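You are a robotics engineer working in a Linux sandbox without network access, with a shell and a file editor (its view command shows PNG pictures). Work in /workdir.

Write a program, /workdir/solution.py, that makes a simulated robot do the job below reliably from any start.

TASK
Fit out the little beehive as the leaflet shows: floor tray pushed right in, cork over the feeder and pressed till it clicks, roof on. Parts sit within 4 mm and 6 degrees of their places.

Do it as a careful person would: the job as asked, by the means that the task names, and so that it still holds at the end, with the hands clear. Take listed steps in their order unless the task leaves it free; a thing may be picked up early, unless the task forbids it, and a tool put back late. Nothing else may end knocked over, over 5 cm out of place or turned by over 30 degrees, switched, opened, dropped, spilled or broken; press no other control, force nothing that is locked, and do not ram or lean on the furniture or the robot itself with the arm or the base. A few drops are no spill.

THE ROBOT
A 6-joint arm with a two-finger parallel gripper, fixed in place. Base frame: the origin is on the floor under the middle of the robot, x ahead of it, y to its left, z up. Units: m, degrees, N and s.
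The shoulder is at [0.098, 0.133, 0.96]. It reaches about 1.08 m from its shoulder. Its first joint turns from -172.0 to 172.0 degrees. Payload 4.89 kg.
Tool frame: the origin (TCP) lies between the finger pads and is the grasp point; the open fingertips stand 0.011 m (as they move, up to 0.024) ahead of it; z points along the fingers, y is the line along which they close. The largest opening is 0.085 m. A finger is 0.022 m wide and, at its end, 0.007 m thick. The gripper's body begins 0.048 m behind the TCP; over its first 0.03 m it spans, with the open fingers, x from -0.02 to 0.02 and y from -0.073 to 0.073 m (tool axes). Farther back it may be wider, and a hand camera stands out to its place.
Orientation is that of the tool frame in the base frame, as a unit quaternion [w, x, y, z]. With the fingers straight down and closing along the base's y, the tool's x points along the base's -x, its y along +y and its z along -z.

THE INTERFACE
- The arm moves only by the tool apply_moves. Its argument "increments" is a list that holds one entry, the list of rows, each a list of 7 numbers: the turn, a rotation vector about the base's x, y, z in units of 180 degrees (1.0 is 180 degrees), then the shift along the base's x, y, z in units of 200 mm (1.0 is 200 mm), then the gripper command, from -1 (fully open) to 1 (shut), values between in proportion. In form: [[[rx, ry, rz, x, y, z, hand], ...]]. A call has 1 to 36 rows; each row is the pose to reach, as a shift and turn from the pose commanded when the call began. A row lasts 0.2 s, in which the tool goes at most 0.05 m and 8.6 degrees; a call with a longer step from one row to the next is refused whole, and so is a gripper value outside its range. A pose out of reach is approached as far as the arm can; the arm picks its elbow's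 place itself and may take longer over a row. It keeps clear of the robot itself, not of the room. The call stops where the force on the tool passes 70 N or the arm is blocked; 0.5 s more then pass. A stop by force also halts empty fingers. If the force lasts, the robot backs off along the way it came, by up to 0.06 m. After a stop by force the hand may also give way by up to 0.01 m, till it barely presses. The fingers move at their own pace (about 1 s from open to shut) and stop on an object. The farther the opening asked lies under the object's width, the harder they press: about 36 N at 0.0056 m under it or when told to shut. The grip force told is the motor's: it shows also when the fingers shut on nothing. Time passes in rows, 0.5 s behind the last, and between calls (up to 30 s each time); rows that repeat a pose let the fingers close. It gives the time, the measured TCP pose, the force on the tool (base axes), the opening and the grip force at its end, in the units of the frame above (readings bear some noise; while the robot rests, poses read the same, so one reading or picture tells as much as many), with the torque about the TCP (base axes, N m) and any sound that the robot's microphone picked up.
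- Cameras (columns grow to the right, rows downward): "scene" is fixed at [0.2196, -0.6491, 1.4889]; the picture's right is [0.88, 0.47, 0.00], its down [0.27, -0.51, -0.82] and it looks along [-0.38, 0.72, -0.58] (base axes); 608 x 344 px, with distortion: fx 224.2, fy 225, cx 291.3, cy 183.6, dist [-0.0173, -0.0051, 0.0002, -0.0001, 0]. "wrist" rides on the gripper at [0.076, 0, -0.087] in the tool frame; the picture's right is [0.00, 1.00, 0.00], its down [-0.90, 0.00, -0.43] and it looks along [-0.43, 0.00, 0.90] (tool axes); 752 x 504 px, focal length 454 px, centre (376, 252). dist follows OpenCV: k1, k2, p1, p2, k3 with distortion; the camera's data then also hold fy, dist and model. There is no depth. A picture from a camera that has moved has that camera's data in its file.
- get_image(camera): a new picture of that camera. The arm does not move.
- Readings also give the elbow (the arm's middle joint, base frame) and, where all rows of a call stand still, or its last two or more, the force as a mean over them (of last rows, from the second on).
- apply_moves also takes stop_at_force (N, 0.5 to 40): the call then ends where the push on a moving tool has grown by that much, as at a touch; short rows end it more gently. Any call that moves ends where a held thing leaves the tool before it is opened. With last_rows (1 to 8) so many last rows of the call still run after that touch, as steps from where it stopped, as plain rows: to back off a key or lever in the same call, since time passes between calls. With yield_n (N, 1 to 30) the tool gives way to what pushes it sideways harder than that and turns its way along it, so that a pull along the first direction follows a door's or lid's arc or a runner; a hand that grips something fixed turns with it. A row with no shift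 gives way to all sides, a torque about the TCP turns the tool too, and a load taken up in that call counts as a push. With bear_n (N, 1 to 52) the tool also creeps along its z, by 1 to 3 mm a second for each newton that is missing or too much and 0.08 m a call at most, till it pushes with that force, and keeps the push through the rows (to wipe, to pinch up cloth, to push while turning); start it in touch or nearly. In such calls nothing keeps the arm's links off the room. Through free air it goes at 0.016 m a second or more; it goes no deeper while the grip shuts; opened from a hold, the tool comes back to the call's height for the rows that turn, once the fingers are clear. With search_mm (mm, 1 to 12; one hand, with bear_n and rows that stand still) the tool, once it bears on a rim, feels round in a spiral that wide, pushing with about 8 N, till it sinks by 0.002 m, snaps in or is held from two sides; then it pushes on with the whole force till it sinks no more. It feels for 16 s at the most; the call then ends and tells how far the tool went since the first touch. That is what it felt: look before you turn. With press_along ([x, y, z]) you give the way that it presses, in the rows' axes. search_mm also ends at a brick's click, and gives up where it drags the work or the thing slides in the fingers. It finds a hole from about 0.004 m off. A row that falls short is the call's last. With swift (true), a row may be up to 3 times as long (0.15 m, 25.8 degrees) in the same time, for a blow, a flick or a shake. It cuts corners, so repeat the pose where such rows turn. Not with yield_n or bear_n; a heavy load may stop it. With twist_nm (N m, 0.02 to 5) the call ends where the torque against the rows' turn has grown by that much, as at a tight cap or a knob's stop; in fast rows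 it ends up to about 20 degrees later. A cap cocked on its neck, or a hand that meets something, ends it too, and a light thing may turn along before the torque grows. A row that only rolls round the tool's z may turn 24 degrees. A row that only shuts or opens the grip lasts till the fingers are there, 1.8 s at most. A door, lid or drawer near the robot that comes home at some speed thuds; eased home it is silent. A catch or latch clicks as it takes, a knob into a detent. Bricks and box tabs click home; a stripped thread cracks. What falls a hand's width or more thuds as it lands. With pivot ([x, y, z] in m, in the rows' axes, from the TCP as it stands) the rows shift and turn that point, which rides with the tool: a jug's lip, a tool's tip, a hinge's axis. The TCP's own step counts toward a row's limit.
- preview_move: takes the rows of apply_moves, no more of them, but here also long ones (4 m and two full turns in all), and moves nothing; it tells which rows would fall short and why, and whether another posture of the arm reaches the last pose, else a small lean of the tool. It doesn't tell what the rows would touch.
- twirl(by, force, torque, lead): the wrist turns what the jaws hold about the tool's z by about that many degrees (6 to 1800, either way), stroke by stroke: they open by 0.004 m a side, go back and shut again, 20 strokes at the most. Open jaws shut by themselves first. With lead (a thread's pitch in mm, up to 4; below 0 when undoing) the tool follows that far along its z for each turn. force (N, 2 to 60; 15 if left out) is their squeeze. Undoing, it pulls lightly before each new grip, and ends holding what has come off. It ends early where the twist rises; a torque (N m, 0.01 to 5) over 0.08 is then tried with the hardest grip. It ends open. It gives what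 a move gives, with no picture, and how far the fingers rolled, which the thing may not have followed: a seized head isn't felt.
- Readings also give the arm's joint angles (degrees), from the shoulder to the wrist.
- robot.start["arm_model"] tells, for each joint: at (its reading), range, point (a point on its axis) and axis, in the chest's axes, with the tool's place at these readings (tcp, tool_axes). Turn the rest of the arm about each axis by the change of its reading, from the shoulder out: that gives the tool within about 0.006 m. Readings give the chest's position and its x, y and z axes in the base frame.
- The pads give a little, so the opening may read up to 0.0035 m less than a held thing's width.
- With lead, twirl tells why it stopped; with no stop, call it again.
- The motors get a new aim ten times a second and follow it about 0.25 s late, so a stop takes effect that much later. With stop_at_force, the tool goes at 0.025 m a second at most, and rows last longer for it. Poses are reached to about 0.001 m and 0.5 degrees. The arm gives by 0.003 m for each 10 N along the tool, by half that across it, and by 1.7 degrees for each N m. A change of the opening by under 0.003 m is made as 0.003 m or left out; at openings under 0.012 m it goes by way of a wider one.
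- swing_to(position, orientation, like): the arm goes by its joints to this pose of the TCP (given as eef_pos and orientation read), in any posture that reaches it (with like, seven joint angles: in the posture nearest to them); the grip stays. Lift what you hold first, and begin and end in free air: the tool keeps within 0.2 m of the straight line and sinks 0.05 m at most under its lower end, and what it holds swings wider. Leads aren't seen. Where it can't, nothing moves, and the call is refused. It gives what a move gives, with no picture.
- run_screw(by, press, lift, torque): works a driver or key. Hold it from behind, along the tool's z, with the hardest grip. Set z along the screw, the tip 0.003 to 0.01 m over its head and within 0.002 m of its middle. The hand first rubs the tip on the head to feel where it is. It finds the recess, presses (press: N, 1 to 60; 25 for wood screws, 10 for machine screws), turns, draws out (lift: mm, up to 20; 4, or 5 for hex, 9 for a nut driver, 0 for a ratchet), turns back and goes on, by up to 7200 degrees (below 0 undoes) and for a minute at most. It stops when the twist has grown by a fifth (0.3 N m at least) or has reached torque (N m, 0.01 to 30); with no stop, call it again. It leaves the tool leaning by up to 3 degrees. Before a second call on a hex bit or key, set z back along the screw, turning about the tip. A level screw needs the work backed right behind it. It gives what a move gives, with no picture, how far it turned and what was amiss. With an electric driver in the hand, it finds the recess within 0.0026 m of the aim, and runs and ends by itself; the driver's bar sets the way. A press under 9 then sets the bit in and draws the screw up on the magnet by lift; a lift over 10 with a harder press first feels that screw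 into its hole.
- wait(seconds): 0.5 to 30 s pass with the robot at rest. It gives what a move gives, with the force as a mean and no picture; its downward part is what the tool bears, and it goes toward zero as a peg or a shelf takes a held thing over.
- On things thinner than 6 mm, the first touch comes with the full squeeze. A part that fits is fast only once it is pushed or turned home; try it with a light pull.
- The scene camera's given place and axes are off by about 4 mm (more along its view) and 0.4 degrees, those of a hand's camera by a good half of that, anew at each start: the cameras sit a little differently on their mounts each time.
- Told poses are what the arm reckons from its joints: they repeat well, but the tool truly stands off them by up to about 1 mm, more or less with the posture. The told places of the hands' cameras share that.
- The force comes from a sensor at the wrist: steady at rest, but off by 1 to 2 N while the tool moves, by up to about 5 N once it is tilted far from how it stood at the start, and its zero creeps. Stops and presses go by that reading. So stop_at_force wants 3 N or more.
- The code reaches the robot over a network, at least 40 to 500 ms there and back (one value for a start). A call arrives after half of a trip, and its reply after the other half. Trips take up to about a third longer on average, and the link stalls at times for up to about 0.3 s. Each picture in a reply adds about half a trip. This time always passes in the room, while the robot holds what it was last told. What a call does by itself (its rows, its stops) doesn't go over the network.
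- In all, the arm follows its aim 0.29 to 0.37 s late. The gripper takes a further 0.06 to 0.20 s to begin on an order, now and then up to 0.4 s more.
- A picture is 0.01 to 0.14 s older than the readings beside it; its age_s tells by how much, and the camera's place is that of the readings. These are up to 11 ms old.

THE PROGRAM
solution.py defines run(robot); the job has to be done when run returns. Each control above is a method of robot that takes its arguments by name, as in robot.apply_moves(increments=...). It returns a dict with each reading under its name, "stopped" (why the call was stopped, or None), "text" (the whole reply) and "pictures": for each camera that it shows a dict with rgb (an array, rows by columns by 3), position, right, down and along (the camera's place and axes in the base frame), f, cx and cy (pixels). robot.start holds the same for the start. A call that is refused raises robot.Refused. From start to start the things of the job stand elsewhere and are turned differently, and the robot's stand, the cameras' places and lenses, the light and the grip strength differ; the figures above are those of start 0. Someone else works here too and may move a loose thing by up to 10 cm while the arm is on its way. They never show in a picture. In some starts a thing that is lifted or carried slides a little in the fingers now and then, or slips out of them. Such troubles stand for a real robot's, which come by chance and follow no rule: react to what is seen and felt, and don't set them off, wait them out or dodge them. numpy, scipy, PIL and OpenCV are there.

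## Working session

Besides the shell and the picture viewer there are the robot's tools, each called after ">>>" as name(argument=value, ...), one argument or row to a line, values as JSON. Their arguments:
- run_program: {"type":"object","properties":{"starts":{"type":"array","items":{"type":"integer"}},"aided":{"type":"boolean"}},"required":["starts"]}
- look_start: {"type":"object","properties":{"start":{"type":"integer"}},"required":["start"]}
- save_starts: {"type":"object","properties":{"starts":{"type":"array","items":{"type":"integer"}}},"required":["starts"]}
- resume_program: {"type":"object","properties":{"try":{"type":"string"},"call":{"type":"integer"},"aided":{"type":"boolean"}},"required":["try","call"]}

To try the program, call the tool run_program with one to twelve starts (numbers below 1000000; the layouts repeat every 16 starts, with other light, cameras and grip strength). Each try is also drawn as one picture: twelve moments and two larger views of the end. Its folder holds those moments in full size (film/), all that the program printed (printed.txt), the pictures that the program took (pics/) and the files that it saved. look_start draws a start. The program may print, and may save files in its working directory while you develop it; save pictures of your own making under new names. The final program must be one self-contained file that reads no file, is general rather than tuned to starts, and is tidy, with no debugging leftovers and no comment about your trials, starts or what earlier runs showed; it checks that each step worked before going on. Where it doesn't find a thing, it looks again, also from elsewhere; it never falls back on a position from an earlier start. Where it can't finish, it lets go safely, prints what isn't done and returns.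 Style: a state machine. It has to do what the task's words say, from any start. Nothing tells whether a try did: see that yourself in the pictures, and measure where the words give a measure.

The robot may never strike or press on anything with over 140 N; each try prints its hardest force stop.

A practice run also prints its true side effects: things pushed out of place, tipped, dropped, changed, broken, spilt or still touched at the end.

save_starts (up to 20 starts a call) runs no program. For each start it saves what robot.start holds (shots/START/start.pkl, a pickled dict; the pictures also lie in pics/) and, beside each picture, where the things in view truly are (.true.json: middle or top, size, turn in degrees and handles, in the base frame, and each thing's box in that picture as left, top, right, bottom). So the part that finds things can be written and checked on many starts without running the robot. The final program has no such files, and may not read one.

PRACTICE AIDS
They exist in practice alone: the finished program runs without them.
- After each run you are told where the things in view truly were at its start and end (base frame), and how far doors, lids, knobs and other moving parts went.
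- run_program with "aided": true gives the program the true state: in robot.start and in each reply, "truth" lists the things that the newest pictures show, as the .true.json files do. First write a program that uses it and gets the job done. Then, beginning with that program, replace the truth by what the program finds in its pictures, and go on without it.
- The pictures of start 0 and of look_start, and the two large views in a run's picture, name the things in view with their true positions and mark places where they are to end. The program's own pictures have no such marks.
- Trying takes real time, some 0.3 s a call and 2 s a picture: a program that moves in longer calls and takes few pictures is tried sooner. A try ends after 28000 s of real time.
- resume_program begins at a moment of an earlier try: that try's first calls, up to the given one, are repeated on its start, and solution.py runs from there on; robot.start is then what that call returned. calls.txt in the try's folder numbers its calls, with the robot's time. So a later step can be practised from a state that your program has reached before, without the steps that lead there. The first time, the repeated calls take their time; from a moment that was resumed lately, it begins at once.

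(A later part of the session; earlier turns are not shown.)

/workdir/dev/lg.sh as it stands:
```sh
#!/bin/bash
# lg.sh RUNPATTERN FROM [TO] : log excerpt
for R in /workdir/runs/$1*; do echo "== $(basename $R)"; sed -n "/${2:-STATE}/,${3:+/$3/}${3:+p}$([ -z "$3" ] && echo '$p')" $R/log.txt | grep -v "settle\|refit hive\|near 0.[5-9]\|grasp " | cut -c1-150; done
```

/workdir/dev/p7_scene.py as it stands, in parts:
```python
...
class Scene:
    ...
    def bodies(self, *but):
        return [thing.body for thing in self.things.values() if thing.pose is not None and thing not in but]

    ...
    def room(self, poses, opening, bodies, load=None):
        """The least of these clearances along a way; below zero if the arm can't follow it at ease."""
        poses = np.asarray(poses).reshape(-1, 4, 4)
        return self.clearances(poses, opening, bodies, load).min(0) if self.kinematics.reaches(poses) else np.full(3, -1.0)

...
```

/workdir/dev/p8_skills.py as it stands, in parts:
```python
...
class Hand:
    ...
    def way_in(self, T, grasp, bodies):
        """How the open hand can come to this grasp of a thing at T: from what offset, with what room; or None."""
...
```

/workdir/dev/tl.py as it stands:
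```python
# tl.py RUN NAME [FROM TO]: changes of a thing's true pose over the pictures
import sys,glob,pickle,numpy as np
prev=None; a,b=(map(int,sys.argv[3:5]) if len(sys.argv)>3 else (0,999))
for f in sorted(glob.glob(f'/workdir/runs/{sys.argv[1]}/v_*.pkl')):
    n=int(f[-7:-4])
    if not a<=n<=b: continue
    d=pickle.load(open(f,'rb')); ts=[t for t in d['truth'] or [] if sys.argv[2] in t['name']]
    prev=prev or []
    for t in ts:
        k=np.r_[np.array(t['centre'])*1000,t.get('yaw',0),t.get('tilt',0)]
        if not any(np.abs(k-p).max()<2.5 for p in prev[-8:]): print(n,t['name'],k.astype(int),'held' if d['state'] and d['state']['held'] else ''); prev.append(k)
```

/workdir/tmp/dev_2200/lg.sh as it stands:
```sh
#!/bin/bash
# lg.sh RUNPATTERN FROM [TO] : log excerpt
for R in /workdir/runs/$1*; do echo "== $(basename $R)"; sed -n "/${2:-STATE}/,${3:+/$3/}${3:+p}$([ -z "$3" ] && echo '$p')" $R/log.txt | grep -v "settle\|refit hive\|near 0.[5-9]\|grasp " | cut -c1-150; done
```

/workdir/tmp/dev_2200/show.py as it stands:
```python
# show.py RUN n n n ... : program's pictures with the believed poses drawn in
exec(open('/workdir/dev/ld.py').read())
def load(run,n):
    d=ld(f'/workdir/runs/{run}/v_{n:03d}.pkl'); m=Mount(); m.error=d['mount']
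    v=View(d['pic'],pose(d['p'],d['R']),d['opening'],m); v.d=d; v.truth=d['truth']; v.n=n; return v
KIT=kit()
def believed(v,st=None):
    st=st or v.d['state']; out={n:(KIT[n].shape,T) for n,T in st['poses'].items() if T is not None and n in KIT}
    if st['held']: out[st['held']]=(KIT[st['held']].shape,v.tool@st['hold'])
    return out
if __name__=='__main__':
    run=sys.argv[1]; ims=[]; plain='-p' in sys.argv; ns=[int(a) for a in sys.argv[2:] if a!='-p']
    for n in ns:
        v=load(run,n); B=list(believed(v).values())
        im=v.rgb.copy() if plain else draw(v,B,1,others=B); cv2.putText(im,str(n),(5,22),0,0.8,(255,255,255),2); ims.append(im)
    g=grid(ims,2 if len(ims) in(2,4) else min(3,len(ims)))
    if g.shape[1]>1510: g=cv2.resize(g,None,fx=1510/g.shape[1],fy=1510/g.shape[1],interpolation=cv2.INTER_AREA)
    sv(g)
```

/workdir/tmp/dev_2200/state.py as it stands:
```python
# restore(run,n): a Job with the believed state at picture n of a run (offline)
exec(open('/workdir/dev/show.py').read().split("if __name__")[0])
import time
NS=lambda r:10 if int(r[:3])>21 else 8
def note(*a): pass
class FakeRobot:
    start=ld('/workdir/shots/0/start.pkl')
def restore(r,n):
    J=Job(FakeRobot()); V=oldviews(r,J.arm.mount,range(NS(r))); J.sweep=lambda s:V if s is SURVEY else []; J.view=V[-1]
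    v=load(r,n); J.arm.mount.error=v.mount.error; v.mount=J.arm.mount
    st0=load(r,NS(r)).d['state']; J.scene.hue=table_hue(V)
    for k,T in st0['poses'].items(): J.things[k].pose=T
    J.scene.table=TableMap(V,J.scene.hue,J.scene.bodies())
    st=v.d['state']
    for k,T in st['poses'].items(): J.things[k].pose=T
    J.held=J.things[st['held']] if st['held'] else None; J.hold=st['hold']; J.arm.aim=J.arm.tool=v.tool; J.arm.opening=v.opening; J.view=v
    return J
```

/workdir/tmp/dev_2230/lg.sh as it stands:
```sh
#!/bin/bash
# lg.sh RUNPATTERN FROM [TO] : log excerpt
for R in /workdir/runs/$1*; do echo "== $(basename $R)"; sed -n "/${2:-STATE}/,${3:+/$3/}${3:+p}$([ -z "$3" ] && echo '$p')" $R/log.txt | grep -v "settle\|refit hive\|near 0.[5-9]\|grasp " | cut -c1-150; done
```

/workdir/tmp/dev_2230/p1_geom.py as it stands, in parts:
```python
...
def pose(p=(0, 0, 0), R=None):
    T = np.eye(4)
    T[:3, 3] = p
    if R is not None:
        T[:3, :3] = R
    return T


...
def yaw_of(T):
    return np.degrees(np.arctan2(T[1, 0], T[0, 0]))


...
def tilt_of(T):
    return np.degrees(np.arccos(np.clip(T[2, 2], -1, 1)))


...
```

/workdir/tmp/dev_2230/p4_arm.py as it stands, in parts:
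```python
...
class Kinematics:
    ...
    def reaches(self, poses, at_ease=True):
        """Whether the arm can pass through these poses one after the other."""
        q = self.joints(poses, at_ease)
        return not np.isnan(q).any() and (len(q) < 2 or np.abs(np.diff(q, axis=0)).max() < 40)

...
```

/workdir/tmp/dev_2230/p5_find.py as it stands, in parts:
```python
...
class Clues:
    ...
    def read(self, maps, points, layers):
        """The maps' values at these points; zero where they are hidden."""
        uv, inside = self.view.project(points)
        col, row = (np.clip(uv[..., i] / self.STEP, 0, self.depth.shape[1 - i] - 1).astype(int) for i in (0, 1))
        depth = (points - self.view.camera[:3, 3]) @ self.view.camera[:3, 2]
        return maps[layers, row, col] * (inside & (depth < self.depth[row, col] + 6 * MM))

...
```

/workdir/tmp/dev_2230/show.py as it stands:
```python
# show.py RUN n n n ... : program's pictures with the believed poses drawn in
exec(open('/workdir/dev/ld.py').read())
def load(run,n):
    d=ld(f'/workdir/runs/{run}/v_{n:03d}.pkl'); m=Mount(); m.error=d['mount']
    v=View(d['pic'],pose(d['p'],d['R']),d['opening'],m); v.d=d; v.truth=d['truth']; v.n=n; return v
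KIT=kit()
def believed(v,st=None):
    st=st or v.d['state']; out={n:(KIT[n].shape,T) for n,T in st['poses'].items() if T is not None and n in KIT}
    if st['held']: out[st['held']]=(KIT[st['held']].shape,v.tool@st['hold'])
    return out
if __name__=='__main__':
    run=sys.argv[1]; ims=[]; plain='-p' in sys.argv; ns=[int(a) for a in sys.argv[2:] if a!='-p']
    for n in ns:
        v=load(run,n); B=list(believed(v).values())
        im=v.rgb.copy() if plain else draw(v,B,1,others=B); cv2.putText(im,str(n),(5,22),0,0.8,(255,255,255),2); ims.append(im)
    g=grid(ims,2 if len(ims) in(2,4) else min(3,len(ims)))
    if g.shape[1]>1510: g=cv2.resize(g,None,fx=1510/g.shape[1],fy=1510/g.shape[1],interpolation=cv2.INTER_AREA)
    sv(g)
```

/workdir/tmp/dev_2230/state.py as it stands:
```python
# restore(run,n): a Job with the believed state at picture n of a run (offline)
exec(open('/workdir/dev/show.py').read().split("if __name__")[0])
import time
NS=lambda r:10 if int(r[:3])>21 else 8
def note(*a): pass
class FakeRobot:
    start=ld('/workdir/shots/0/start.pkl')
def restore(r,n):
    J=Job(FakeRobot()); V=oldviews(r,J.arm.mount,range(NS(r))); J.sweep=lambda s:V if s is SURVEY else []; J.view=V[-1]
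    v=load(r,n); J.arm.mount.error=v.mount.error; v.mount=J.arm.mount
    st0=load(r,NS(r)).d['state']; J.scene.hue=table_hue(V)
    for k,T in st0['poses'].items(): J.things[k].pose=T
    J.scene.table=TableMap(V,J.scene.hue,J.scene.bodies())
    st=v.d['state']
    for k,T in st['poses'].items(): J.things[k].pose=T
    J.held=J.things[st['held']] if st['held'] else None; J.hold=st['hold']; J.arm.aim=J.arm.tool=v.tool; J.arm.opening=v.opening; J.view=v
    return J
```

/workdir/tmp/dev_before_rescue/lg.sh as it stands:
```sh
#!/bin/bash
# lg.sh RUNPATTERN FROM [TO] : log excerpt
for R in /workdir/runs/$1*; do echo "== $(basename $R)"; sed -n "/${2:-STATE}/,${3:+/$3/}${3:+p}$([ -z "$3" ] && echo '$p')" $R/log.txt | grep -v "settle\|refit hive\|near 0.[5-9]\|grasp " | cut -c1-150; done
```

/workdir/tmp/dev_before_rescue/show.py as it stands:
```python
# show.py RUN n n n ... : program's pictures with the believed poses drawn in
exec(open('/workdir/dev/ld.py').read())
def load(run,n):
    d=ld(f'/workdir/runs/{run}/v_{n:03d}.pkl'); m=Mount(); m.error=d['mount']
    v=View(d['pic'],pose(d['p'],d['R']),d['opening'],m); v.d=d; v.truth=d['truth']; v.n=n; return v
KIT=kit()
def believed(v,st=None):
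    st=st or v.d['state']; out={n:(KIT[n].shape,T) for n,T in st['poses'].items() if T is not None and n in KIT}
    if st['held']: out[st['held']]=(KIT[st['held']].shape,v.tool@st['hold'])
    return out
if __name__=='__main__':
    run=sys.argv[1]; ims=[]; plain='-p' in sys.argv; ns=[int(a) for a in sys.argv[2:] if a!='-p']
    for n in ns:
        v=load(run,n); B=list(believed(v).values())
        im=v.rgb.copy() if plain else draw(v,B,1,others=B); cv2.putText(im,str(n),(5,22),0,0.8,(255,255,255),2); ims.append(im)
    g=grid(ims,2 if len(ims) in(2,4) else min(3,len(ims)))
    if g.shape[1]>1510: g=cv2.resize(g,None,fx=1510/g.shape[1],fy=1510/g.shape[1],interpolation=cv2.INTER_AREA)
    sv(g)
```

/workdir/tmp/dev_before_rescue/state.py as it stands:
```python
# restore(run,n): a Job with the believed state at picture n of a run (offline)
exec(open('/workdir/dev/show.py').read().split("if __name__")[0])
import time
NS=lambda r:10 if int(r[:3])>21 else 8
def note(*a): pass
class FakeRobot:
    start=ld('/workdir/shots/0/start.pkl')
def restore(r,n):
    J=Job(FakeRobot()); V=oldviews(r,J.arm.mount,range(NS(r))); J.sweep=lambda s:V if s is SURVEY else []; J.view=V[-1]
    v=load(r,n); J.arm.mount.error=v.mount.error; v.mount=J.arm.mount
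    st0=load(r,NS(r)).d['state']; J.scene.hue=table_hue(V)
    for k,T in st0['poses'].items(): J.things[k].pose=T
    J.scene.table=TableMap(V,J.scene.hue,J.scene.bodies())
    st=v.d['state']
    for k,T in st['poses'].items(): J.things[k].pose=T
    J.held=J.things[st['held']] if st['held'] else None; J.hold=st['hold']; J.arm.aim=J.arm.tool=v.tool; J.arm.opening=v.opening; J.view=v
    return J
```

>>> run_program(
  starts=[9,65,66,68,69,70,71,74,75,76,77,79],
  aided=true,
)

```text
start 9: the program ran to its end; ended at 828 s after 361 calls; force stops 0; side effects: none; picture: runs/031_start9/film.png
truly, at the start (base frame, m): hive body middle [0.673, 0.188, 0.813], turned 74.0 degrees; floor tray middle [0.4, 0.324, 0.754], turned -79.0 degrees; entrance gate middle [1.047, -0.279, 0.745], turned 134.0 degrees; queen excluder middle [0.838, -0.134, 0.803], turned -42.0 degrees; feeder middle [0.392, 0.581, 0.792], turned -102.0 degrees; comb frame middle [0.71, -0.021, 0.798], turned -42.0 degrees; comb frame middle [0.742, -0.049, 0.798], turned -42.0 degrees; comb frame middle [0.773, -0.077, 0.798], turned -42.0 degrees; comb frame middle [0.805, -0.105, 0.798], turned -42.0 degrees; crown board middle [0.63, 0.507, 0.751], turned 52.0 degrees; hive roof middle [0.951, 0.01, 0.778], turned -41.0 degrees; cork middle [0.77, -0.224, 0.75], turned -168.0 degrees
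truly, at the end (base frame, m): hive body middle [0.673, 0.188, 0.813], turned 74.0 degrees; floor tray middle [0.651, 0.169, 0.762], turned 74.0 degrees; hive roof middle [0.659, 0.192, 0.908], turned -106.0 degrees; leaflet middle [0.939, 0.374, 0.873], turned -45.0 degrees
While trying to put the roof on: the roof slipped out of the fingers.
The hive is fitted out.

start 65: the program ran to its end; ended at 736 s after 300 calls; force stops 0; side effects: none; picture: runs/031_start65/film.png
truly, at the start (base frame, m): hive body middle [0.69, 0.246, 0.813], turned -42.0 degrees; floor tray middle [0.418, 0.422, 0.754], turned -82.0 degrees; entrance gate middle [0.957, -0.17, 0.745], turned 42.0 degrees; queen excluder middle [0.874, -0.048, 0.803], turned -43.0 degrees; feeder middle [0.292, 0.615, 0.792], turned 101.0 degrees; comb frame middle [0.75, 0.067, 0.798], turned -43.0 degrees; comb frame middle [0.78, 0.039, 0.798], turned -43.0 degrees; comb frame middle [0.811, 0.01, 0.798], turned -43.0 degrees; comb frame middle [0.842, -0.018, 0.798], turned -43.0 degrees; crown board middle [0.587, 0.533, 0.751], turned -45.0 degrees; hive roof middle [0.972, 0.12, 0.778], turned -44.0 degrees; cork middle [1.065, -0.104, 0.75], turned 36.0 degrees; frame holder middle [0.812, 0.01, 0.754], turned -43.0 degrees
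truly, at the end (base frame, m): hive body middle [0.69, 0.245, 0.813], turned -42.0 degrees; floor tray middle [0.682, 0.273, 0.762], turned -42.0 degrees; entrance gate middle [0.605, 0.232, 0.802], turned -42.0 degrees; hive roof middle [0.701, 0.256, 0.908], turned -43.0 degrees; leaflet middle [0.847, 0.584, 0.873], turned -52.0 degrees
The hive is fitted out.

start 66: the program ran to its end; ended at 692 s after 360 calls; force stops 0; side effects: none; picture: runs/031_start66/film.png
truly, at the start (base frame, m): hive body middle [0.525, 0.225, 0.813], turned -132.0 degrees; floor tray middle [0.318, 0.373, 0.754], turned -57.0 degrees; entrance gate middle [0.84, -0.232, 0.745], turned 137.0 degrees; queen excluder middle [0.71, -0.056, 0.803], turned -52.0 degrees; feeder middle [0.192, 0.641, 0.792], turned 75.0 degrees; comb frame middle [0.605, 0.078, 0.798], turned -52.0 degrees; comb frame middle [0.631, 0.045, 0.798], turned -52.0 degrees; comb frame middle [0.657, 0.012, 0.798], turned -52.0 degrees; comb frame middle [0.683, -0.021, 0.798], turned -52.0 degrees; crown board middle [0.435, 0.57, 0.751], turned 147.0 degrees; hive roof middle [0.864, 0.104, 0.778], turned -36.0 degrees; cork middle [0.959, -0.121, 0.75], turned -171.0 degrees; frame holder middle [0.658, 0.011, 0.754], turned -52.0 degrees
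truly, at the end (base frame, m): hive body middle [0.595, 0.247, 0.813], turned -27.0 degrees; floor tray middle [0.58, 0.272, 0.762], turned -27.0 degrees; entrance gate middle [0.517, 0.212, 0.802], turned -27.0 degrees; hive roof middle [0.601, 0.26, 0.908], turned -27.0 degrees; leaflet middle [0.831, 0.493, 0.873], turned -40.0 degrees
The hive is fitted out.

start 68: the program ran to its end; ended at 972 s after 405 calls; force stops 0; side effects: none; picture: runs/031_start68/film.png
truly, at the start (base frame, m): hive body middle [0.658, 0.134, 0.813], turned 38.0 degrees; floor tray middle [0.407, 0.249, 0.754], turned -117.0 degrees; entrance gate middle [0.995, -0.172, 0.745], turned 44.0 degrees; queen excluder middle [0.794, -0.183, 0.803], turned -44.0 degrees; feeder middle [0.405, 0.514, 0.792], turned 9.0 degrees; comb frame middle [0.672, -0.065, 0.798], turned -44.0 degrees; comb frame middle [0.702, -0.094, 0.798], turned -44.0 degrees; comb frame middle [0.732, -0.123, 0.798], turned -44.0 degrees; comb frame middle [0.763, -0.153, 0.798], turned -44.0 degrees; crown board middle [0.57, 0.392, 0.751], turned 139.0 degrees; hive roof middle [0.888, 0.005, 0.778], turned -45.0 degrees; cork middle [0.929, -0.293, 0.75], turned 81.0 degrees
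truly, at the end (base frame, m): hive body middle [0.673, 0.151, 0.813], turned 53.0 degrees; floor tray middle [0.645, 0.141, 0.762], turned 53.0 degrees; hive roof middle [0.661, 0.16, 0.908], turned 53.0 degrees
While trying to put the floor tray in: the fingers missed the floor tray.
The hive is fitted out.

start 69: the program ran to its end; ended at 807 s after 340 calls; force stops 0; side effects: none; picture: runs/031_start69/film.png
truly, at the start (base frame, m): hive body middle [0.692, 0.184, 0.813], turned -49.0 degrees; floor tray middle [0.448, 0.37, 0.754], turned 130.0 degrees; entrance gate middle [0.965, -0.221, 0.753], turned 35.0 degrees; queen excluder middle [0.888, -0.11, 0.803], turned -44.0 degrees; feeder middle [0.399, 0.609, 0.792], turned 107.0 degrees; comb frame middle [0.766, 0.008, 0.798], turned -44.0 degrees; comb frame middle [0.796, -0.021, 0.798], turned -44.0 degrees; comb frame middle [0.826, -0.05, 0.798], turned -44.0 degrees; comb frame middle [0.856, -0.08, 0.798], turned -44.0 degrees; crown board middle [0.589, 0.491, 0.751], turned -37.0 degrees; hive roof middle [0.979, 0.041, 0.778], turned -45.0 degrees; cork middle [0.858, -0.229, 0.75], turned 95.0 degrees; frame holder middle [0.827, -0.051, 0.754], turned -44.0 degrees
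truly, at the end (base frame, m): hive body middle [0.692, 0.183, 0.813], turned -49.0 degrees; entrance gate middle [0.607, 0.179, 0.802], turned -49.0 degrees; hive roof middle [0.704, 0.193, 0.908], turned -49.0 degrees; frame holder middle [0.828, -0.052, 0.754], turned -44.0 degrees
The hive is fitted out.

start 70: the program ran to its end; ended at 818 s after 331 calls; force stops 0; side effects: none; picture: runs/031_start70/film.png
truly, at the start (base frame, m): hive body middle [0.607, 0.196, 0.813], turned -127.0 degrees; floor tray middle [0.399, 0.319, 0.754], turned 129.0 degrees; entrance gate middle [0.928, -0.134, 0.751], turned 30.0 degrees; queen excluder middle [0.778, -0.098, 0.803], turned -37.0 degrees; feeder middle [0.311, 0.517, 0.792], turned 20.0 degrees; comb frame middle [0.643, 0.005, 0.798], turned -37.0 degrees; comb frame middle [0.676, -0.021, 0.798], turned -37.0 degrees; comb frame middle [0.71, -0.046, 0.798], turned -37.0 degrees; comb frame middle [0.743, -0.071, 0.798], turned -37.0 degrees; crown board middle [0.476, 0.577, 0.751], turned -35.0 degrees; hive roof middle [0.987, -0.011, 0.778], turned 138.0 degrees; cork middle [0.864, -0.277, 0.75], turned 71.0 degrees; leaflet middle [0.86, 0.452, 0.873], turned -39.0 degrees
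truly, at the end (base frame, m): hive body middle [0.653, 0.189, 0.813], turned -37.0 degrees; entrance gate middle [0.571, 0.167, 0.802], turned -37.0 degrees; hive roof middle [0.663, 0.2, 0.908], turned 143.0 degrees; leaflet middle [0.86, 0.452, 0.873], turned -39.0 degrees
The hive is fitted out.

start 71: the program ran to its end; ended at 704 s after 322 calls; force stops 0; side effects: none; picture: runs/031_start71/film.png
truly, at the start (base frame, m): hive body middle [0.574, 0.202, 0.813], turned 69.0 degrees; floor tray middle [0.309, 0.388, 0.754], turned 98.0 degrees; entrance gate middle [0.836, -0.215, 0.745], turned 54.0 degrees; queen excluder middle [0.774, -0.074, 0.803], turned -45.0 degrees; feeder middle [0.202, 0.518, 0.792], turned 124.0 degrees; comb frame middle [0.654, 0.046, 0.798], turned -45.0 degrees; comb frame middle [0.684, 0.016, 0.798], turned -45.0 degrees; comb frame middle [0.713, -0.013, 0.798], turned -45.0 degrees; comb frame middle [0.743, -0.043, 0.798], turned -45.0 degrees; crown board middle [0.485, 0.499, 0.751], turned -36.0 degrees; hive roof middle [0.855, 0.084, 0.778], turned -44.0 degrees; cork middle [0.943, -0.086, 0.75], turned 158.0 degrees; frame holder middle [0.714, -0.014, 0.754], turned -45.0 degrees
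truly, at the end (base frame, m): hive body middle [0.595, 0.235, 0.813], turned 69.0 degrees; floor tray middle [0.572, 0.218, 0.762], turned 69.0 degrees; hive roof middle [0.581, 0.24, 0.908], turned -111.0 degrees
The hive is fitted out.

start 74: the program ran to its end; ended at 1191 s after 457 calls; force stops 0; side effects: none; picture: runs/031_start74/film.png
truly, at the start (base frame, m): hive body middle [0.664, 0.239, 0.813], turned -148.0 degrees; floor tray middle [0.37, 0.413, 0.754], turned 82.0 degrees; entrance gate middle [0.939, -0.197, 0.745], turned 45.0 degrees; queen excluder middle [0.806, -0.08, 0.803], turned -46.0 degrees; feeder middle [0.198, 0.514, 0.792], turned -97.0 degrees; comb frame middle [0.688, 0.042, 0.798], turned -46.0 degrees; comb frame middle [0.717, 0.012, 0.798], turned -46.0 degrees; comb frame middle [0.746, -0.018, 0.798], turned -46.0 degrees; comb frame middle [0.776, -0.048, 0.798], turned -46.0 degrees; crown board middle [0.552, 0.514, 0.751], turned -49.0 degrees; hive roof middle [1.028, 0.071, 0.778], turned -117.0 degrees; cork middle [0.859, -0.144, 0.75], turned 111.0 degrees; frame holder middle [0.747, -0.019, 0.754], turned -46.0 degrees
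truly, at the end (base frame, m): hive body middle [0.671, 0.229, 0.813], turned -43.0 degrees; floor tray middle [0.663, 0.256, 0.762], turned -43.0 degrees; entrance gate middle [0.587, 0.215, 0.802], turned -43.0 degrees; hive roof middle [0.682, 0.239, 0.908], turned -43.0 degrees; leaflet middle [0.889, 0.467, 0.873], turned -51.0 degrees
While trying to put the feeder in: the feeder slipped out of the fingers.
While trying to put the frame 4 in: the frame 4 slipped out of the fingers.
While trying to put the frame 4 in: the frame 4 slipped out of the fingers.
While trying to put the crown board in: the crown board slipped out of the fingers.
The hive is fitted out.

start 75: the program ran to its end; ended at 901 s after 373 calls; force stops 0; side effects: none; picture: runs/031_start75/film.png
truly, at the start (base frame, m): hive body middle [0.59, 0.199, 0.813], turned 54.0 degrees; floor tray middle [0.309, 0.296, 0.754], turned -41.0 degrees; entrance gate middle [0.885, -0.299, 0.745], turned -120.0 degrees; queen excluder middle [0.774, -0.145, 0.803], turned -45.0 degrees; feeder middle [0.225, 0.548, 0.792], turned -46.0 degrees; comb frame middle [0.654, -0.025, 0.798], turned -45.0 degrees; comb frame middle [0.684, -0.054, 0.798], turned -45.0 degrees; comb frame middle [0.713, -0.084, 0.798], turned -45.0 degrees; comb frame middle [0.743, -0.114, 0.798], turned -45.0 degrees; crown board middle [0.437, 0.557, 0.751], turned 130.0 degrees; hive roof middle [0.837, 0.048, 0.778], turned -43.0 degrees; cork middle [0.684, -0.209, 0.75], turned 163.0 degrees; frame holder middle [0.714, -0.085, 0.754], turned -45.0 degrees; gate holder middle [0.852, -0.18, 0.753], turned 45.0 degrees
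truly, at the end (base frame, m): hive body middle [0.595, 0.196, 0.813], turned 69.0 degrees; floor tray middle [0.572, 0.179, 0.762], turned 69.0 degrees; entrance gate middle [0.639, 0.122, 0.802], turned 69.0 degrees; hive roof middle [0.581, 0.2, 0.908], turned -111.0 degrees; frame holder middle [0.715, -0.086, 0.754], turned -45.0 degrees
While trying to put the frame 2 in: the frame 2 slipped out of the fingers.
The hive is fitted out.

start 76: the program ran to its end; ended at 1432 s after 567 calls; force stops 0; side effects: none; picture: runs/031_start76/film.png
truly, at the start (base frame, m): hive body middle [0.58, 0.308, 0.813], turned -43.0 degrees; floor tray middle [0.393, 0.511, 0.754], turned -36.0 degrees; entrance gate middle [0.674, 0.025, 0.745], turned -62.0 degrees; queen excluder middle [0.81, 0.032, 0.803], turned -45.0 degrees; feeder middle [0.314, 0.706, 0.792], turned -21.0 degrees; comb frame middle [0.689, 0.152, 0.798], turned -45.0 degrees; comb frame middle [0.719, 0.122, 0.798], turned -45.0 degrees; comb frame middle [0.749, 0.093, 0.798], turned -45.0 degrees; comb frame middle [0.779, 0.063, 0.798], turned -45.0 degrees; crown board middle [0.51, 0.618, 0.751], turned -40.0 degrees; hive roof middle [0.919, 0.209, 0.778], turned -49.0 degrees; cork middle [0.928, -0.121, 0.75], turned -112.0 degrees
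truly, at the end (base frame, m): hive body middle [0.608, 0.416, 0.813], turned -103.0 degrees; floor tray middle [0.426, 0.45, 0.754], turned -119.0 degrees; entrance gate middle [0.674, 0.025, 0.745], turned -62.0 degrees; queen excluder middle [0.81, 0.032, 0.803], turned -45.0 degrees; feeder middle [0.314, 0.706, 0.792], turned -21.0 degrees; comb frame middle [0.689, 0.152, 0.798], turned -45.0 degrees; comb frame middle [0.719, 0.122, 0.798], turned -45.0 degrees; comb frame middle [0.749, 0.093, 0.798], turned -45.0 degrees; comb frame middle [0.779, 0.063, 0.798], turned -45.0 degrees; crown board middle [0.503, 0.63, 0.751], turned -38.0 degrees; hive roof middle [0.919, 0.209, 0.778], turned -49.0 degrees; cork middle [0.928, -0.121, 0.75], turned -112.0 degrees
While trying to put the floor tray in: the floor tray doesn't go into its slot.
While trying to put the floor tray in: the floor tray doesn't go into its slot.
While trying to put the floor tray in: the floor tray doesn't go into its slot.
While trying to put the floor tray in: the floor tray doesn't go into its slot.
While trying to put the floor tray in: the floor tray doesn't go into its slot.
While trying to put the floor tray in: the floor tray doesn't go into its slot.
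While trying to put the floor tray in: the floor tray doesn't go into its slot.
While trying to put the floor tray in: the floor tray doesn't go into its slot.
Not done: put the floor tray in; push the floor tray home; put the gate in; put the excluder in; put the feeder in; put the frame 1 in; put the frame 2 in; put the frame 3 in; put the frame 4 in; put the crown board in; put the cork in; press the cork till it clicks; put the roof on; check the hive.

start 77: the program ran to its end; ended at 997 s after 335 calls; force stops 0; side effects: none; picture: runs/031_start77/film.png
truly, at the start (base frame, m): hive body middle [0.557, 0.288, 0.813], turned 65.0 degrees; floor tray middle [0.342, 0.45, 0.754], turned -51.0 degrees; entrance gate middle [0.613, -0.063, 0.745], turned 10.0 degrees; queen excluder middle [0.739, -0.039, 0.803], turned -45.0 degrees; feeder middle [0.241, 0.351, 0.792], turned 56.0 degrees; comb frame middle [0.619, 0.081, 0.798], turned -45.0 degrees; comb frame middle [0.648, 0.052, 0.798], turned -45.0 degrees; comb frame middle [0.678, 0.022, 0.798], turned -45.0 degrees; comb frame middle [0.708, -0.008, 0.798], turned -45.0 degrees; crown board middle [0.44, 0.66, 0.751], turned -53.0 degrees; hive roof middle [0.923, 0.043, 0.778], turned -55.0 degrees; cork middle [0.862, -0.132, 0.75], turned 45.0 degrees; leaflet middle [0.777, 0.48, 0.873], turned -46.0 degrees
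truly, at the end (base frame, m): hive body middle [0.615, 0.294, 0.813], turned 65.0 degrees; floor tray middle [0.59, 0.279, 0.762], turned 65.0 degrees; entrance gate middle [0.653, 0.217, 0.802], turned 65.0 degrees; crown board middle [0.602, 0.301, 0.89], turned 65.0 degrees; hive roof middle [0.923, 0.043, 0.778], turned -55.0 degrees; cork middle [0.636, 0.374, 0.889], turned 103.0 degrees; leaflet middle [0.777, 0.48, 0.873], turned -46.0 degrees
While trying to put the roof on: the roof can't be taken.
While trying to put the roof on: the roof can't be taken.
While trying to put the roof on: the roof can't be taken.
While trying to put the roof on: the roof can't be taken.
While trying to put the roof on: the roof can't be taken.
While trying to put the roof on: the roof can't be taken.
While trying to put the roof on: the roof can't be taken.
While trying to put the roof on: the roof can't be taken.
Not done: put the roof on; check the hive.

start 79: the program ran to its end; ended at 739 s after 355 calls; force stops 0; side effects: none; picture: runs/031_start79/film.png
truly, at the start (base frame, m): hive body middle [0.678, 0.178, 0.813], turned 130.0 degrees; floor tray middle [0.47, 0.33, 0.754], turned -105.0 degrees; entrance gate middle [1.032, -0.19, 0.745], turned 63.0 degrees; queen excluder middle [0.877, -0.116, 0.803], turned -42.0 degrees; feeder middle [0.316, 0.456, 0.792], turned -31.0 degrees; comb frame middle [0.751, -0.001, 0.798], turned -42.0 degrees; comb frame middle [0.782, -0.029, 0.798], turned -42.0 degrees; comb frame middle [0.813, -0.058, 0.798], turned -42.0 degrees; comb frame middle [0.844, -0.086, 0.798], turned -42.0 degrees; crown board middle [0.591, 0.493, 0.751], turned -48.0 degrees; hive roof middle [1.103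, 0.058, 0.778], turned -137.0 degrees; cork middle [0.953, -0.279, 0.75], turned -34.0 degrees; frame holder middle [0.814, -0.058, 0.754], turned -42.0 degrees
truly, at the end (base frame, m): hive body middle [0.693, 0.195, 0.813], turned 70.0 degrees; floor tray middle [0.672, 0.177, 0.762], turned 70.0 degrees; hive roof middle [0.68, 0.2, 0.908], turned -110.0 degrees
The hive is fitted out.
```

```bash
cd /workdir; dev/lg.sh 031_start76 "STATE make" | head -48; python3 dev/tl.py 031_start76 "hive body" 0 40
```

```text
== 031_start76
#21 v9 t32 STATE make room round the hive
#21 v9 t32 hive to [600.0 320.0 740.0|0.0 0.0 77.1] [590.7 319.1 740.0|-0.0 -0.1 137.1]
#28 v11 t73 grip hive 0.012 36.9 [-0.63  0.05  0.57]
#28 v11 t73 draw out [0.0 0.0 25.0|0.0 0.0 0.0]
#30 v12 t75 hold hive 0.7296 53 [0.1 0.1 0.1|0.3 -0.0 0.1]
#41 v15 t101 mount [-2.045  0.68   0.775  0.239 -0.154  0.121] [599.5 320.7 739.9|0.0 -0.0 77.1]
#41 v15 t101 STATE put the floor tray in
#44 v16 t109 refit floor tray [0.3 -0.2 -0.0|0.0 0.0 -0.0] 0.8862 143
#48 v17 t116 grip floor tray 0.0068 36.9 [-0.18 -0.2   0.97]
#48 v17 t116 draw out [0.0 0.0 25.0|0.0 0.0 0.0]
#50 v18 t118 hold floor tray 0.7912 70 [0.0 0.3 0.1|-0.0 0.1 0.2]
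#50 v18 t118 slid floor tray 0.8512 71 [-0.0 0.4 1.4|0.0 -0.9 0.1]
#50 v18 t118 slid floor tray 0.8543 71 [-0.1 0.3 1.4|0.0 -0.9 0.1]
#50 v18 t118 lay floor tray [430.0 440.0 740.0|-0.0 -0.0 -120.0] [430.0 440.0 740.0|-0.0 -0.0 -120.0]
#59 v20 t138 refit floor tray [-0.1 -1.7 0.5|-0.0 0.0 -0.0] 0.7178 469
#63 v21 t150 refit floor tray [-0.1 -0.1 -0.4|0.0 -0.0 -0.0] 0.8495 130
#67 v22 t157 grip floor tray 0.0068 36.2 [-0.17  0.92  0.84]
#67 v22 t157 draw out [0.0 0.0 25.0|0.0 0.0 0.0]
#69 v23 t159 hold floor tray 0.7351 62 [-0.4 -0.8 0.3|0.0 -0.0 0.2]
#69 v23 t159 sight 0
#72 v24 t172 hold floor tray 0.6708 63 [0.4 -0.6 0.1|-0.0 0.1 -0.2]
#74 v24 t175 tray in [-133.4 0.2 0.5|0.1 -0.1 0.0]
#75 v24 t176 sight 0
#77 v25 t178 hold floor tray 0.6766 63 [-0.0 -0.3 0.0|-0.0 -0.0 -0.0]
#79 v25 t181 tray in [-129.9 -0.3 -1.6|0.1 -0.1 -0.1]
#80 v25 t183 sight 0
#82 v26 t187 hold floor tray 0.6735 63 [0.4 -0.2 0.0|-0.0 0.0 -0.1]
#87 v26 t195 tray in [-127.6 0.5 2.7|0.1 -0.0 0.2]
#88 v26 t196 sight 0
#90 v27 t200 hold floor tray 0.6559 63 [0.3 -0.4 -0.0|-0.0 0.0 -0.1]
#96 v27 t210 tray in [-125.9 0.6 -0.8|-0.1 -0.1 -0.1]
#97 v27 t211 sight 0
#99 v28 t215 hold floor tray 0.6588 63 [0.1 -0.2 0.2|0.0 0.1 -0.1]
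#99 v28 t215 slid floor tray 0.7219 63 [0.5 -0.2 1.1|-0.0 -0.7 -0.0]
#99 v28 t215 slid floor tray 0.7365 62 [0.6 -0.2 1.2|-0.0 -1.0 -0.1]
#101 v28 t219 tray in [-123.7 -1.0 1.2|-0.1 -0.2 -0.2]
#102 v28 t221 TROUBLE the floor tray doesn't go into its slot
#109 v28 t244 STATE put the floor tray in
#118 v32 t260 refit crown board [-0.2 -0.5 0.2|0.0 0.0 0.1] 0.7416 802
#118 v32 t260 anyhow floor tray 1.474 [428.0 442.4 740.4|-0.0 0.1 -120.0] 0.7489 818 1.52 0.0001916
#118 v32 t260 proof 1.474 [428.0 442.4 740.4|-0.0 0.1 -120.0] 0.7489 818 1.52 0.0001916
#124 v35 t284 refit crown board [0.2 -0.1 -0.2|0.0 -0.0 -0.0] 0.7523 1244
#124 v35 t284 anyhow floor tray 1.983 [428.1 442.3 740.4|-0.3 0.3 -120.0] 0.7264 1482 2.551 -7.51e-05
#124 v35 t284 proof 1.983 [428.1 442.3 740.4|-0.3 0.3 -120.0] 0.7264 1482 2.551 -7.51e-05
#124 v35 t284 found floor tray [428.1 442.3 740.4|-0.3 0.3 -120.0]
#131 v38 t323 refit floor tray [-0.5 -0.5 -0.3|0.3 0.1 -0.1] 0.8665 130
#135 v39 t330 grip floor tray 0.0068 36.8 [-0.5   0.79  1.09]
0 hive body [580 308 813 -43   0] 
12 hive body [579 307 837 -43   1] held
13 hive body [ 585  323  813 -103    0] 
25 hive body [ 586  326  813 -103    0] held
26 hive body [ 587  329  813 -103    0] held
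28 hive body [ 587  333  813 -103    0] held
```

```bash
cd /workdir; dev/lg.sh 031_start77 "STATE put the roof" | head -12; grep -n "roof" runs/031_start77/log.txt | head; python3 dev/show.py 031_start77 0 1 6 7
```

```text
== 031_start77
#299 v82 t670 STATE put the roof on
#299 v82 t670 TROUBLE the roof can't be taken
#300 v82 t703 STATE put the roof on
#304 v84 t710 TROUBLE the roof can't be taken
#305 v84 t744 STATE put the roof on
#309 v86 t751 TROUBLE the roof can't be taken
#310 v86 t783 STATE put the roof on
#314 v88 t792 TROUBLE the roof can't be taken
#315 v88 t825 STATE put the roof on
#319 v90 t834 TROUBLE the roof can't be taken
#320 v90 t868 STATE put the roof on
219:#299 v82 t670 STATE put the roof on
220:#299 v82 t670 TROUBLE the roof can't be taken
221:#300 v82 t703 STATE put the roof on
223:#304 v84 t710 TROUBLE the roof can't be taken
224:#305 v84 t744 STATE put the roof on
226:#309 v86 t751 TROUBLE the roof can't be taken
227:#310 v86 t783 STATE put the roof on
229:#314 v88 t792 TROUBLE the roof can't be taken
230:#315 v88 t825 STATE put the roof on
232:#319 v90 t834 TROUBLE the roof can't be taken
```

View /workdir/tmp/o.png

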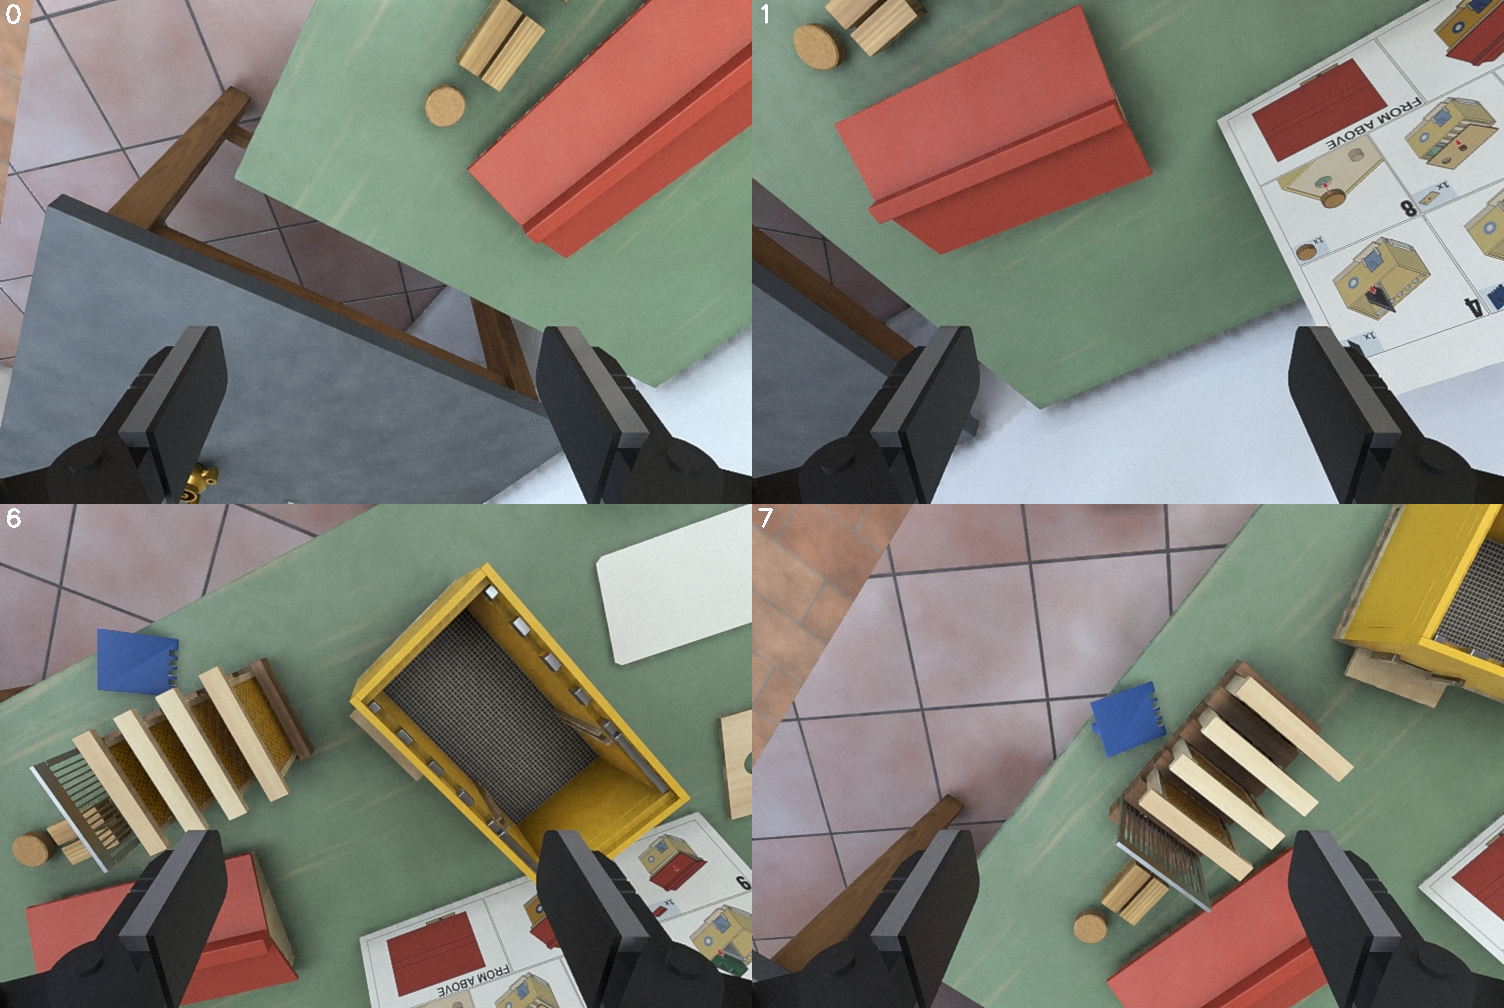

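```bash
cd /workdir; cat > tmp/t2.py <<'E'
import sys; sys.argv=['x']
exec(open('/workdir/dev/state.py').read())
J=restore('031_start77',82); S=J.scene
for n,t in J.things.items(): print(n,(t.pose[:3,3]*1000).round(),round(yaw_of(t.pose)),round(tilt_of(t.pose)))
r=J.things['roof']; bodies=S.bodies(r)+[r.body]
for g in r.grasps[:18]:
    at=r.pose@g.entry; print(round(g.cost,2),J.arm.kinematics.reaches([at]),(S.room([at],g.opening,bodies)*1000).round(),J.way_in(r.pose,g,bodies) is not None)
im=np.dstack([np.uint8(S.table.inside>0)*100,np.uint8(S.table.away[0]<=0)*255,np.uint8(S.table.away[2]<=0)*255]); sv(cv2.resize(im,None,fx=3,fy=3,interpolation=0))
E
python3 tmp/t2.py; cat dev/p5_find.py
```

```text
hive [602. 300. 740.] 65 0
roof [923.  44. 740.] -55 0
crown board [602. 301. 879.] 64 0
floor tray [592. 279. 748.] 65 0
feeder [636. 373. 766.] 65 0
rack [680.  21. 739.] -45 0
gate [641. 223. 766.] 65 1
gate holder [817. -74. 740.] -135 0
cork [637. 374. 879.] -146 0
excluder [621. 341. 766.] 65 0
frame 1 [610. 317. 777.] 65 0
frame 2 [595. 285. 777.] 65 0
frame 3 [579. 252. 777.] 65 0
frame 4 [564. 220. 777.] 65 0
0.91 True [  10.  -23. 1000.] False
0.91 True [  10.   13. 1000.] True
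0.73 True [  10.   -3. 1000.] False
0.73 True [  10.   13. 1000.] True
0.52 True [  10.   17. 1000.] True
0.52 True [  10.   17. 1000.] True
0.26 True [  10.   21. 1000.] True
0.26 True [  10.   21. 1000.] True
0.0 True [   9.   23. 1000.] True
0.0 True [   9.   23. 1000.] True
0.26 True [  10.   21. 1000.] True
0.26 True [  10.   21. 1000.] True
0.52 False [-1000. -1000. -1000.] False
0.52 False [-1000. -1000. -1000.] False
0.73 False [-1000. -1000. -1000.] False
0.73 False [-1000. -1000. -1000.] False
0.91 False [-1000. -1000. -1000.] False
0.91 False [-1000. -1000. -1000.] False


# ---------------------------------------------------------------- finding things by their colours

# Logarithms of red to green, of green to blue and of the brightness, less the table's: middle and spread.
COLOURS = {"table": ((0, 0, -0.15), (0.045, 0.05, 0.45)), "wood": ((0.22, 0.01, 0.4), (0.07, 0.055, 0.22)),
           "cork": ((0.34, 0.16, -0.05), (0.06, 0.07, 0.3)), "white": ((0.11, -0.17, 0.55), (0.06, 0.06, 0.25)),
           "blue": ((-0.2, -0.65, -0.25), (0.16, 0.19, 0.5)), "green": ((-0.55, 0.2, -0.8), (0.17, 0.14, 0.7)),
           "yellow": ((0.4, 1.0, -0.35), (0.12, 0.3, 0.55)), "red": ((0.92, -0.02, -0.25), (0.16, 0.1, 0.4)),
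           "mesh": ((0.2, -0.1, -0.4), (0.05, 0.05, 0.25))}


def hues(rgb):
    level = np.log(cv2.blur(rgb, (3, 3)).astype(np.float32) + 6)
    return np.stack([level[..., 0] - level[..., 1], level[..., 1] - level[..., 2], level.mean(-1)], -1)


def table_hue(views):
    """The colour of the table top, the commonest pale green in the pictures."""
    h = np.vstack([hues(v.rgb)[::4, ::4].reshape(-1, 3) for v in views])
    hue = np.median(h[(np.abs(h[:, 1] - h[:, 0] - 0.39) < 0.21) & (np.abs(h[:, 0] + h[:, 1] - 0.15) < 0.4)], 0)
    return np.median(h[np.linalg.norm(h[:, :2] - hue[:2], axis=1) < 0.08], 0)


def likeness(view, colour, table):
    """How much each pixel looks like this colour, from 0 to 1."""
    if colour not in view.shades:
        h = hues(view.rgb) - np.float32(table)
        bare = np.hypot(h[..., 0], h[..., 1]) < 0.06
        h[..., 2] -= np.clip(np.median(h[bare, 2]), -0.3, 0.3) if bare.mean() > 0.05 else 0
        middle, width = np.float32(COLOURS[colour])
        view.shades[colour] = 1 / (1 + (np.sum(((h - middle) / width) ** 2, -1) / 5) ** 3)
    return view.shades[colour]


def covered(view, things):
    """The pixels that the hand or these things cover."""
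    mask = view.hand.astype(np.uint8)
    for shape, T in things:
        for solid in shape.solids:
            corners = move(T, solid.corners)
            if move(inv(view.camera), corners)[:, 2].min() > 0.02:
                cv2.fillConvexPoly(mask, cv2.convexHull(view.project(corners)[0].astype(np.int32)), 1)
    return mask > 0


class Blot:
    """A thing's look from afar: solids of one colour, known by the contrast across their outlines."""

    def __init__(self, colour, solids, blur):
        self.colour, self.blur = colour, blur * MM
        rows = np.vstack([s.edge_points(2.2 * blur) for s in solids])
        self.points, _, self.left, self.right = np.split(rows[:, :12], 4, axis=1)
        self.outward = (self.left + self.right) / np.linalg.norm(self.left + self.right, axis=1, keepdims=True)
        self.middle = self.points.mean(0)
        self.radius = np.linalg.norm(self.points - self.middle, axis=1).max()

    def contrast(self, shades, poses, blur):
        """For a stack of poses, how well the outline parts this colour from others in the (view, shade) pairs."""
        total, count = np.zeros(len(poses)), np.zeros(len(poses))
        for view, shade in shades:
            near = np.flatnonzero(view.project(poses[:, :3] @ np.r_[self.middle, 1], -250)[1])
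            eyes = np.einsum("nji,nj->ni", poses[near, :3, :3], view.camera[:3, 3] - poses[near, :3, 3])
            a, b = (eyes @ n.T - np.sum(self.points * n, 1) for n in (self.left, self.right))
            i, k = np.nonzero(a * b < 0)
            T = poses[near[i]]
            at = np.einsum("nij,nj->ni", T[:, :3, :3], self.points[k]) + T[:, :3, 3]
            out = np.einsum("nij,nj->ni", T[:, :3, :3], self.outward[k]) * blur
            sides = [np.where(seen, shade[row, col], np.nan) for row, col, seen in map(view.pixels, (at - out, at + out))]
            known = ~np.isnan(sides[0] - sides[1])
            total += np.bincount(near[i[known]], (sides[0] - sides[1])[known], len(poses))
            count += np.bincount(near[i[known]], minlength=len(poses))
        return total / (count + 0.12 * len(self.points))

    def guesses(self, shades, rest, cells, keep=6):
        """The likeliest poses over the table's cells, for the thing lying as the pose rest tells."""
        middle = move(rest, self.middle)
        rest = shift(-middle[0], -middle[1]) @ rest
        present = np.zeros(len(cells), bool)
        for view, shade in shades:
            size = int(view.f[0] * self.radius / max(view.camera[2, 3] - TABLE - middle[2], 0.1)) | 1
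            row, col, seen = view.pixels(np.c_[cells, np.full(len(cells), TABLE + middle[2])])
            present |= seen & (cv2.blur(np.nan_to_num(shade), (size, size))[row, col] > 0.08)
        spin = min(np.degrees(1.3 * self.blur / self.radius), 20)
        places = np.array([(x, y, a) for x, y in cells[present] for a in np.arange(0, 360, spin)]).reshape(-1, 3)

        def score(batch, blur):
            return np.concatenate([self.contrast(shades, planars(batch[i:i + 4000]) @ rest, blur)
                                   for i in range(0, len(batch), 4000)])

        found, scores = [], score(places, self.blur) if len(places) else np.zeros(1)
        steps = np.array(list(itertools.product((0, -1, 1), repeat=3))) * (self.blur, self.blur, spin)
        while len(found) < keep and scores.max() > 0.12:
            place = places[scores.argmax()]
            scores[(np.hypot(*(places[:, :2] - place[:2]).T) < self.radius / 2) & (np.abs(wrap(places[:, 2] - place[2])) < 50)] = 0
            for share in (0.7, 0.5, 0.35, 0.25, 0.15, 0.1):
                near = score(place + share * steps, max(min(1.5 * share, 1) * self.blur, 3 * MM))
                place = place + share * steps[near.argmax()]
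            found.append((near.max(), planar(*place) @ rest))
        return found


class Clues:
    """What a picture shows beyond the known things: for each colour of a sought shape, where it is and shouldn't be."""

    STEP = 2

    def __init__(self, view, shape, bodies, table, hue):
        self.view, self.names = view, sorted({s.colour for s in shape.solids})
        rays, eye = view.rays(self.STEP), view.camera[:3, 3]
        self.depth = (TABLE - eye[2]) / np.minimum(rays[..., 2], -1e-3)
        expected = np.where(table.margin(eye + rays * self.depth[..., None]) > 0, "table", "floor").astype("U8")
        for other, T in bodies:
            for solid in other.solids:
                self.draw(solid, T, rays, expected)

        def small(image):
            return cv2.resize(np.float32(image), self.depth.shape[::-1], interpolation=cv2.INTER_AREA)

        explained = np.max([small(likeness(view, c, hue)) * cv2.dilate(np.float32(expected == c), np.ones((4, 4))) for c in COLOURS], 0)
        own = [small(likeness(view, c, hue)) * np.where(expected == "floor", 0.4, 1) for c in self.names]
        if shape is EXCLUDER:
            own = [cv2.morphologyEx(own[0], cv2.MORPH_CLOSE, np.ones((5, 5)))]
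            explained *= 1 - own[0] * (expected != "white")
        self.maps = np.array([((shade + np.max(own, 0)) / 2 - explained - 0.1) * (1 - small(view.hand)) for shade in own])

    def draw(self, solid, T, rays, expected):
        """Enters a solid into the maps of depth and of expected colour."""
        uv = self.view.project(move(T, solid.corners))[0] / self.STEP
        low, high = (np.clip(end, 0, self.depth.shape[::-1]).astype(int) for end in (uv.min(0), uv.max(0) + 2))
        patch = np.s_[low[1]:high[1], low[0]:high[0]]
        rate = rays[patch] @ (T[:3, :3] @ solid.planes[:, :3].T) + 1e-12
        t = -(solid.planes @ inv(T) @ self.view.camera[:, 3]) / rate
        enter, leave = np.where(rate < 0, t, 0).max(-1), np.where(rate > 0, t, 9).min(-1)
        nearest = enter < np.minimum(leave, self.depth[patch])
        self.depth[patch][nearest], expected[patch][nearest] = enter[nearest], solid.colour

    def blurred(self, blur):
        """The maps, blurred by a length at the depth of the picture's middle."""
        pixels = blur * self.view.f[0] / self.STEP / np.median(self.depth)
        return np.array([cv2.GaussianBlur(np.float32(m), (0, 0), pixels) for m in self.maps])

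    def read(self, maps, points, layers):
        """The maps' values at these points; zero where they are hidden."""
        uv, inside = self.view.project(points)
        col, row = (np.clip(uv[..., i] / self.STEP, 0, self.depth.shape[1 - i] - 1).astype(int) for i in (0, 1))
        depth = (points - self.view.camera[:3, 3]) @ self.view.camera[:3, 2]
        return maps[layers, row, col] * (inside & (depth < self.depth[row, col] + 6 * MM))

    def support(self, maps, shape, poses, count):
        """How well the picture bears out each of the poses, from -1 to about 1."""
        points, normals, colours = (a[:count] for a in shape.skin)
        eyes = np.einsum("nji,nj->ni", poses[:, :3, :3], self.view.camera[:3, 3] - poses[:, :3, 3])
        facing = np.maximum(eyes @ normals.T - np.sum(points * normals, 1), 0) / np.linalg.norm(eyes - shape.middle, axis=1)[:, None]
        at = points @ poses[:, :3, :3].transpose(0, 2, 1) + poses[:, None, :3, 3]
        return 4 * np.mean(facing * self.read(maps, at, np.searchsorted(self.names, colours)), 1)
```

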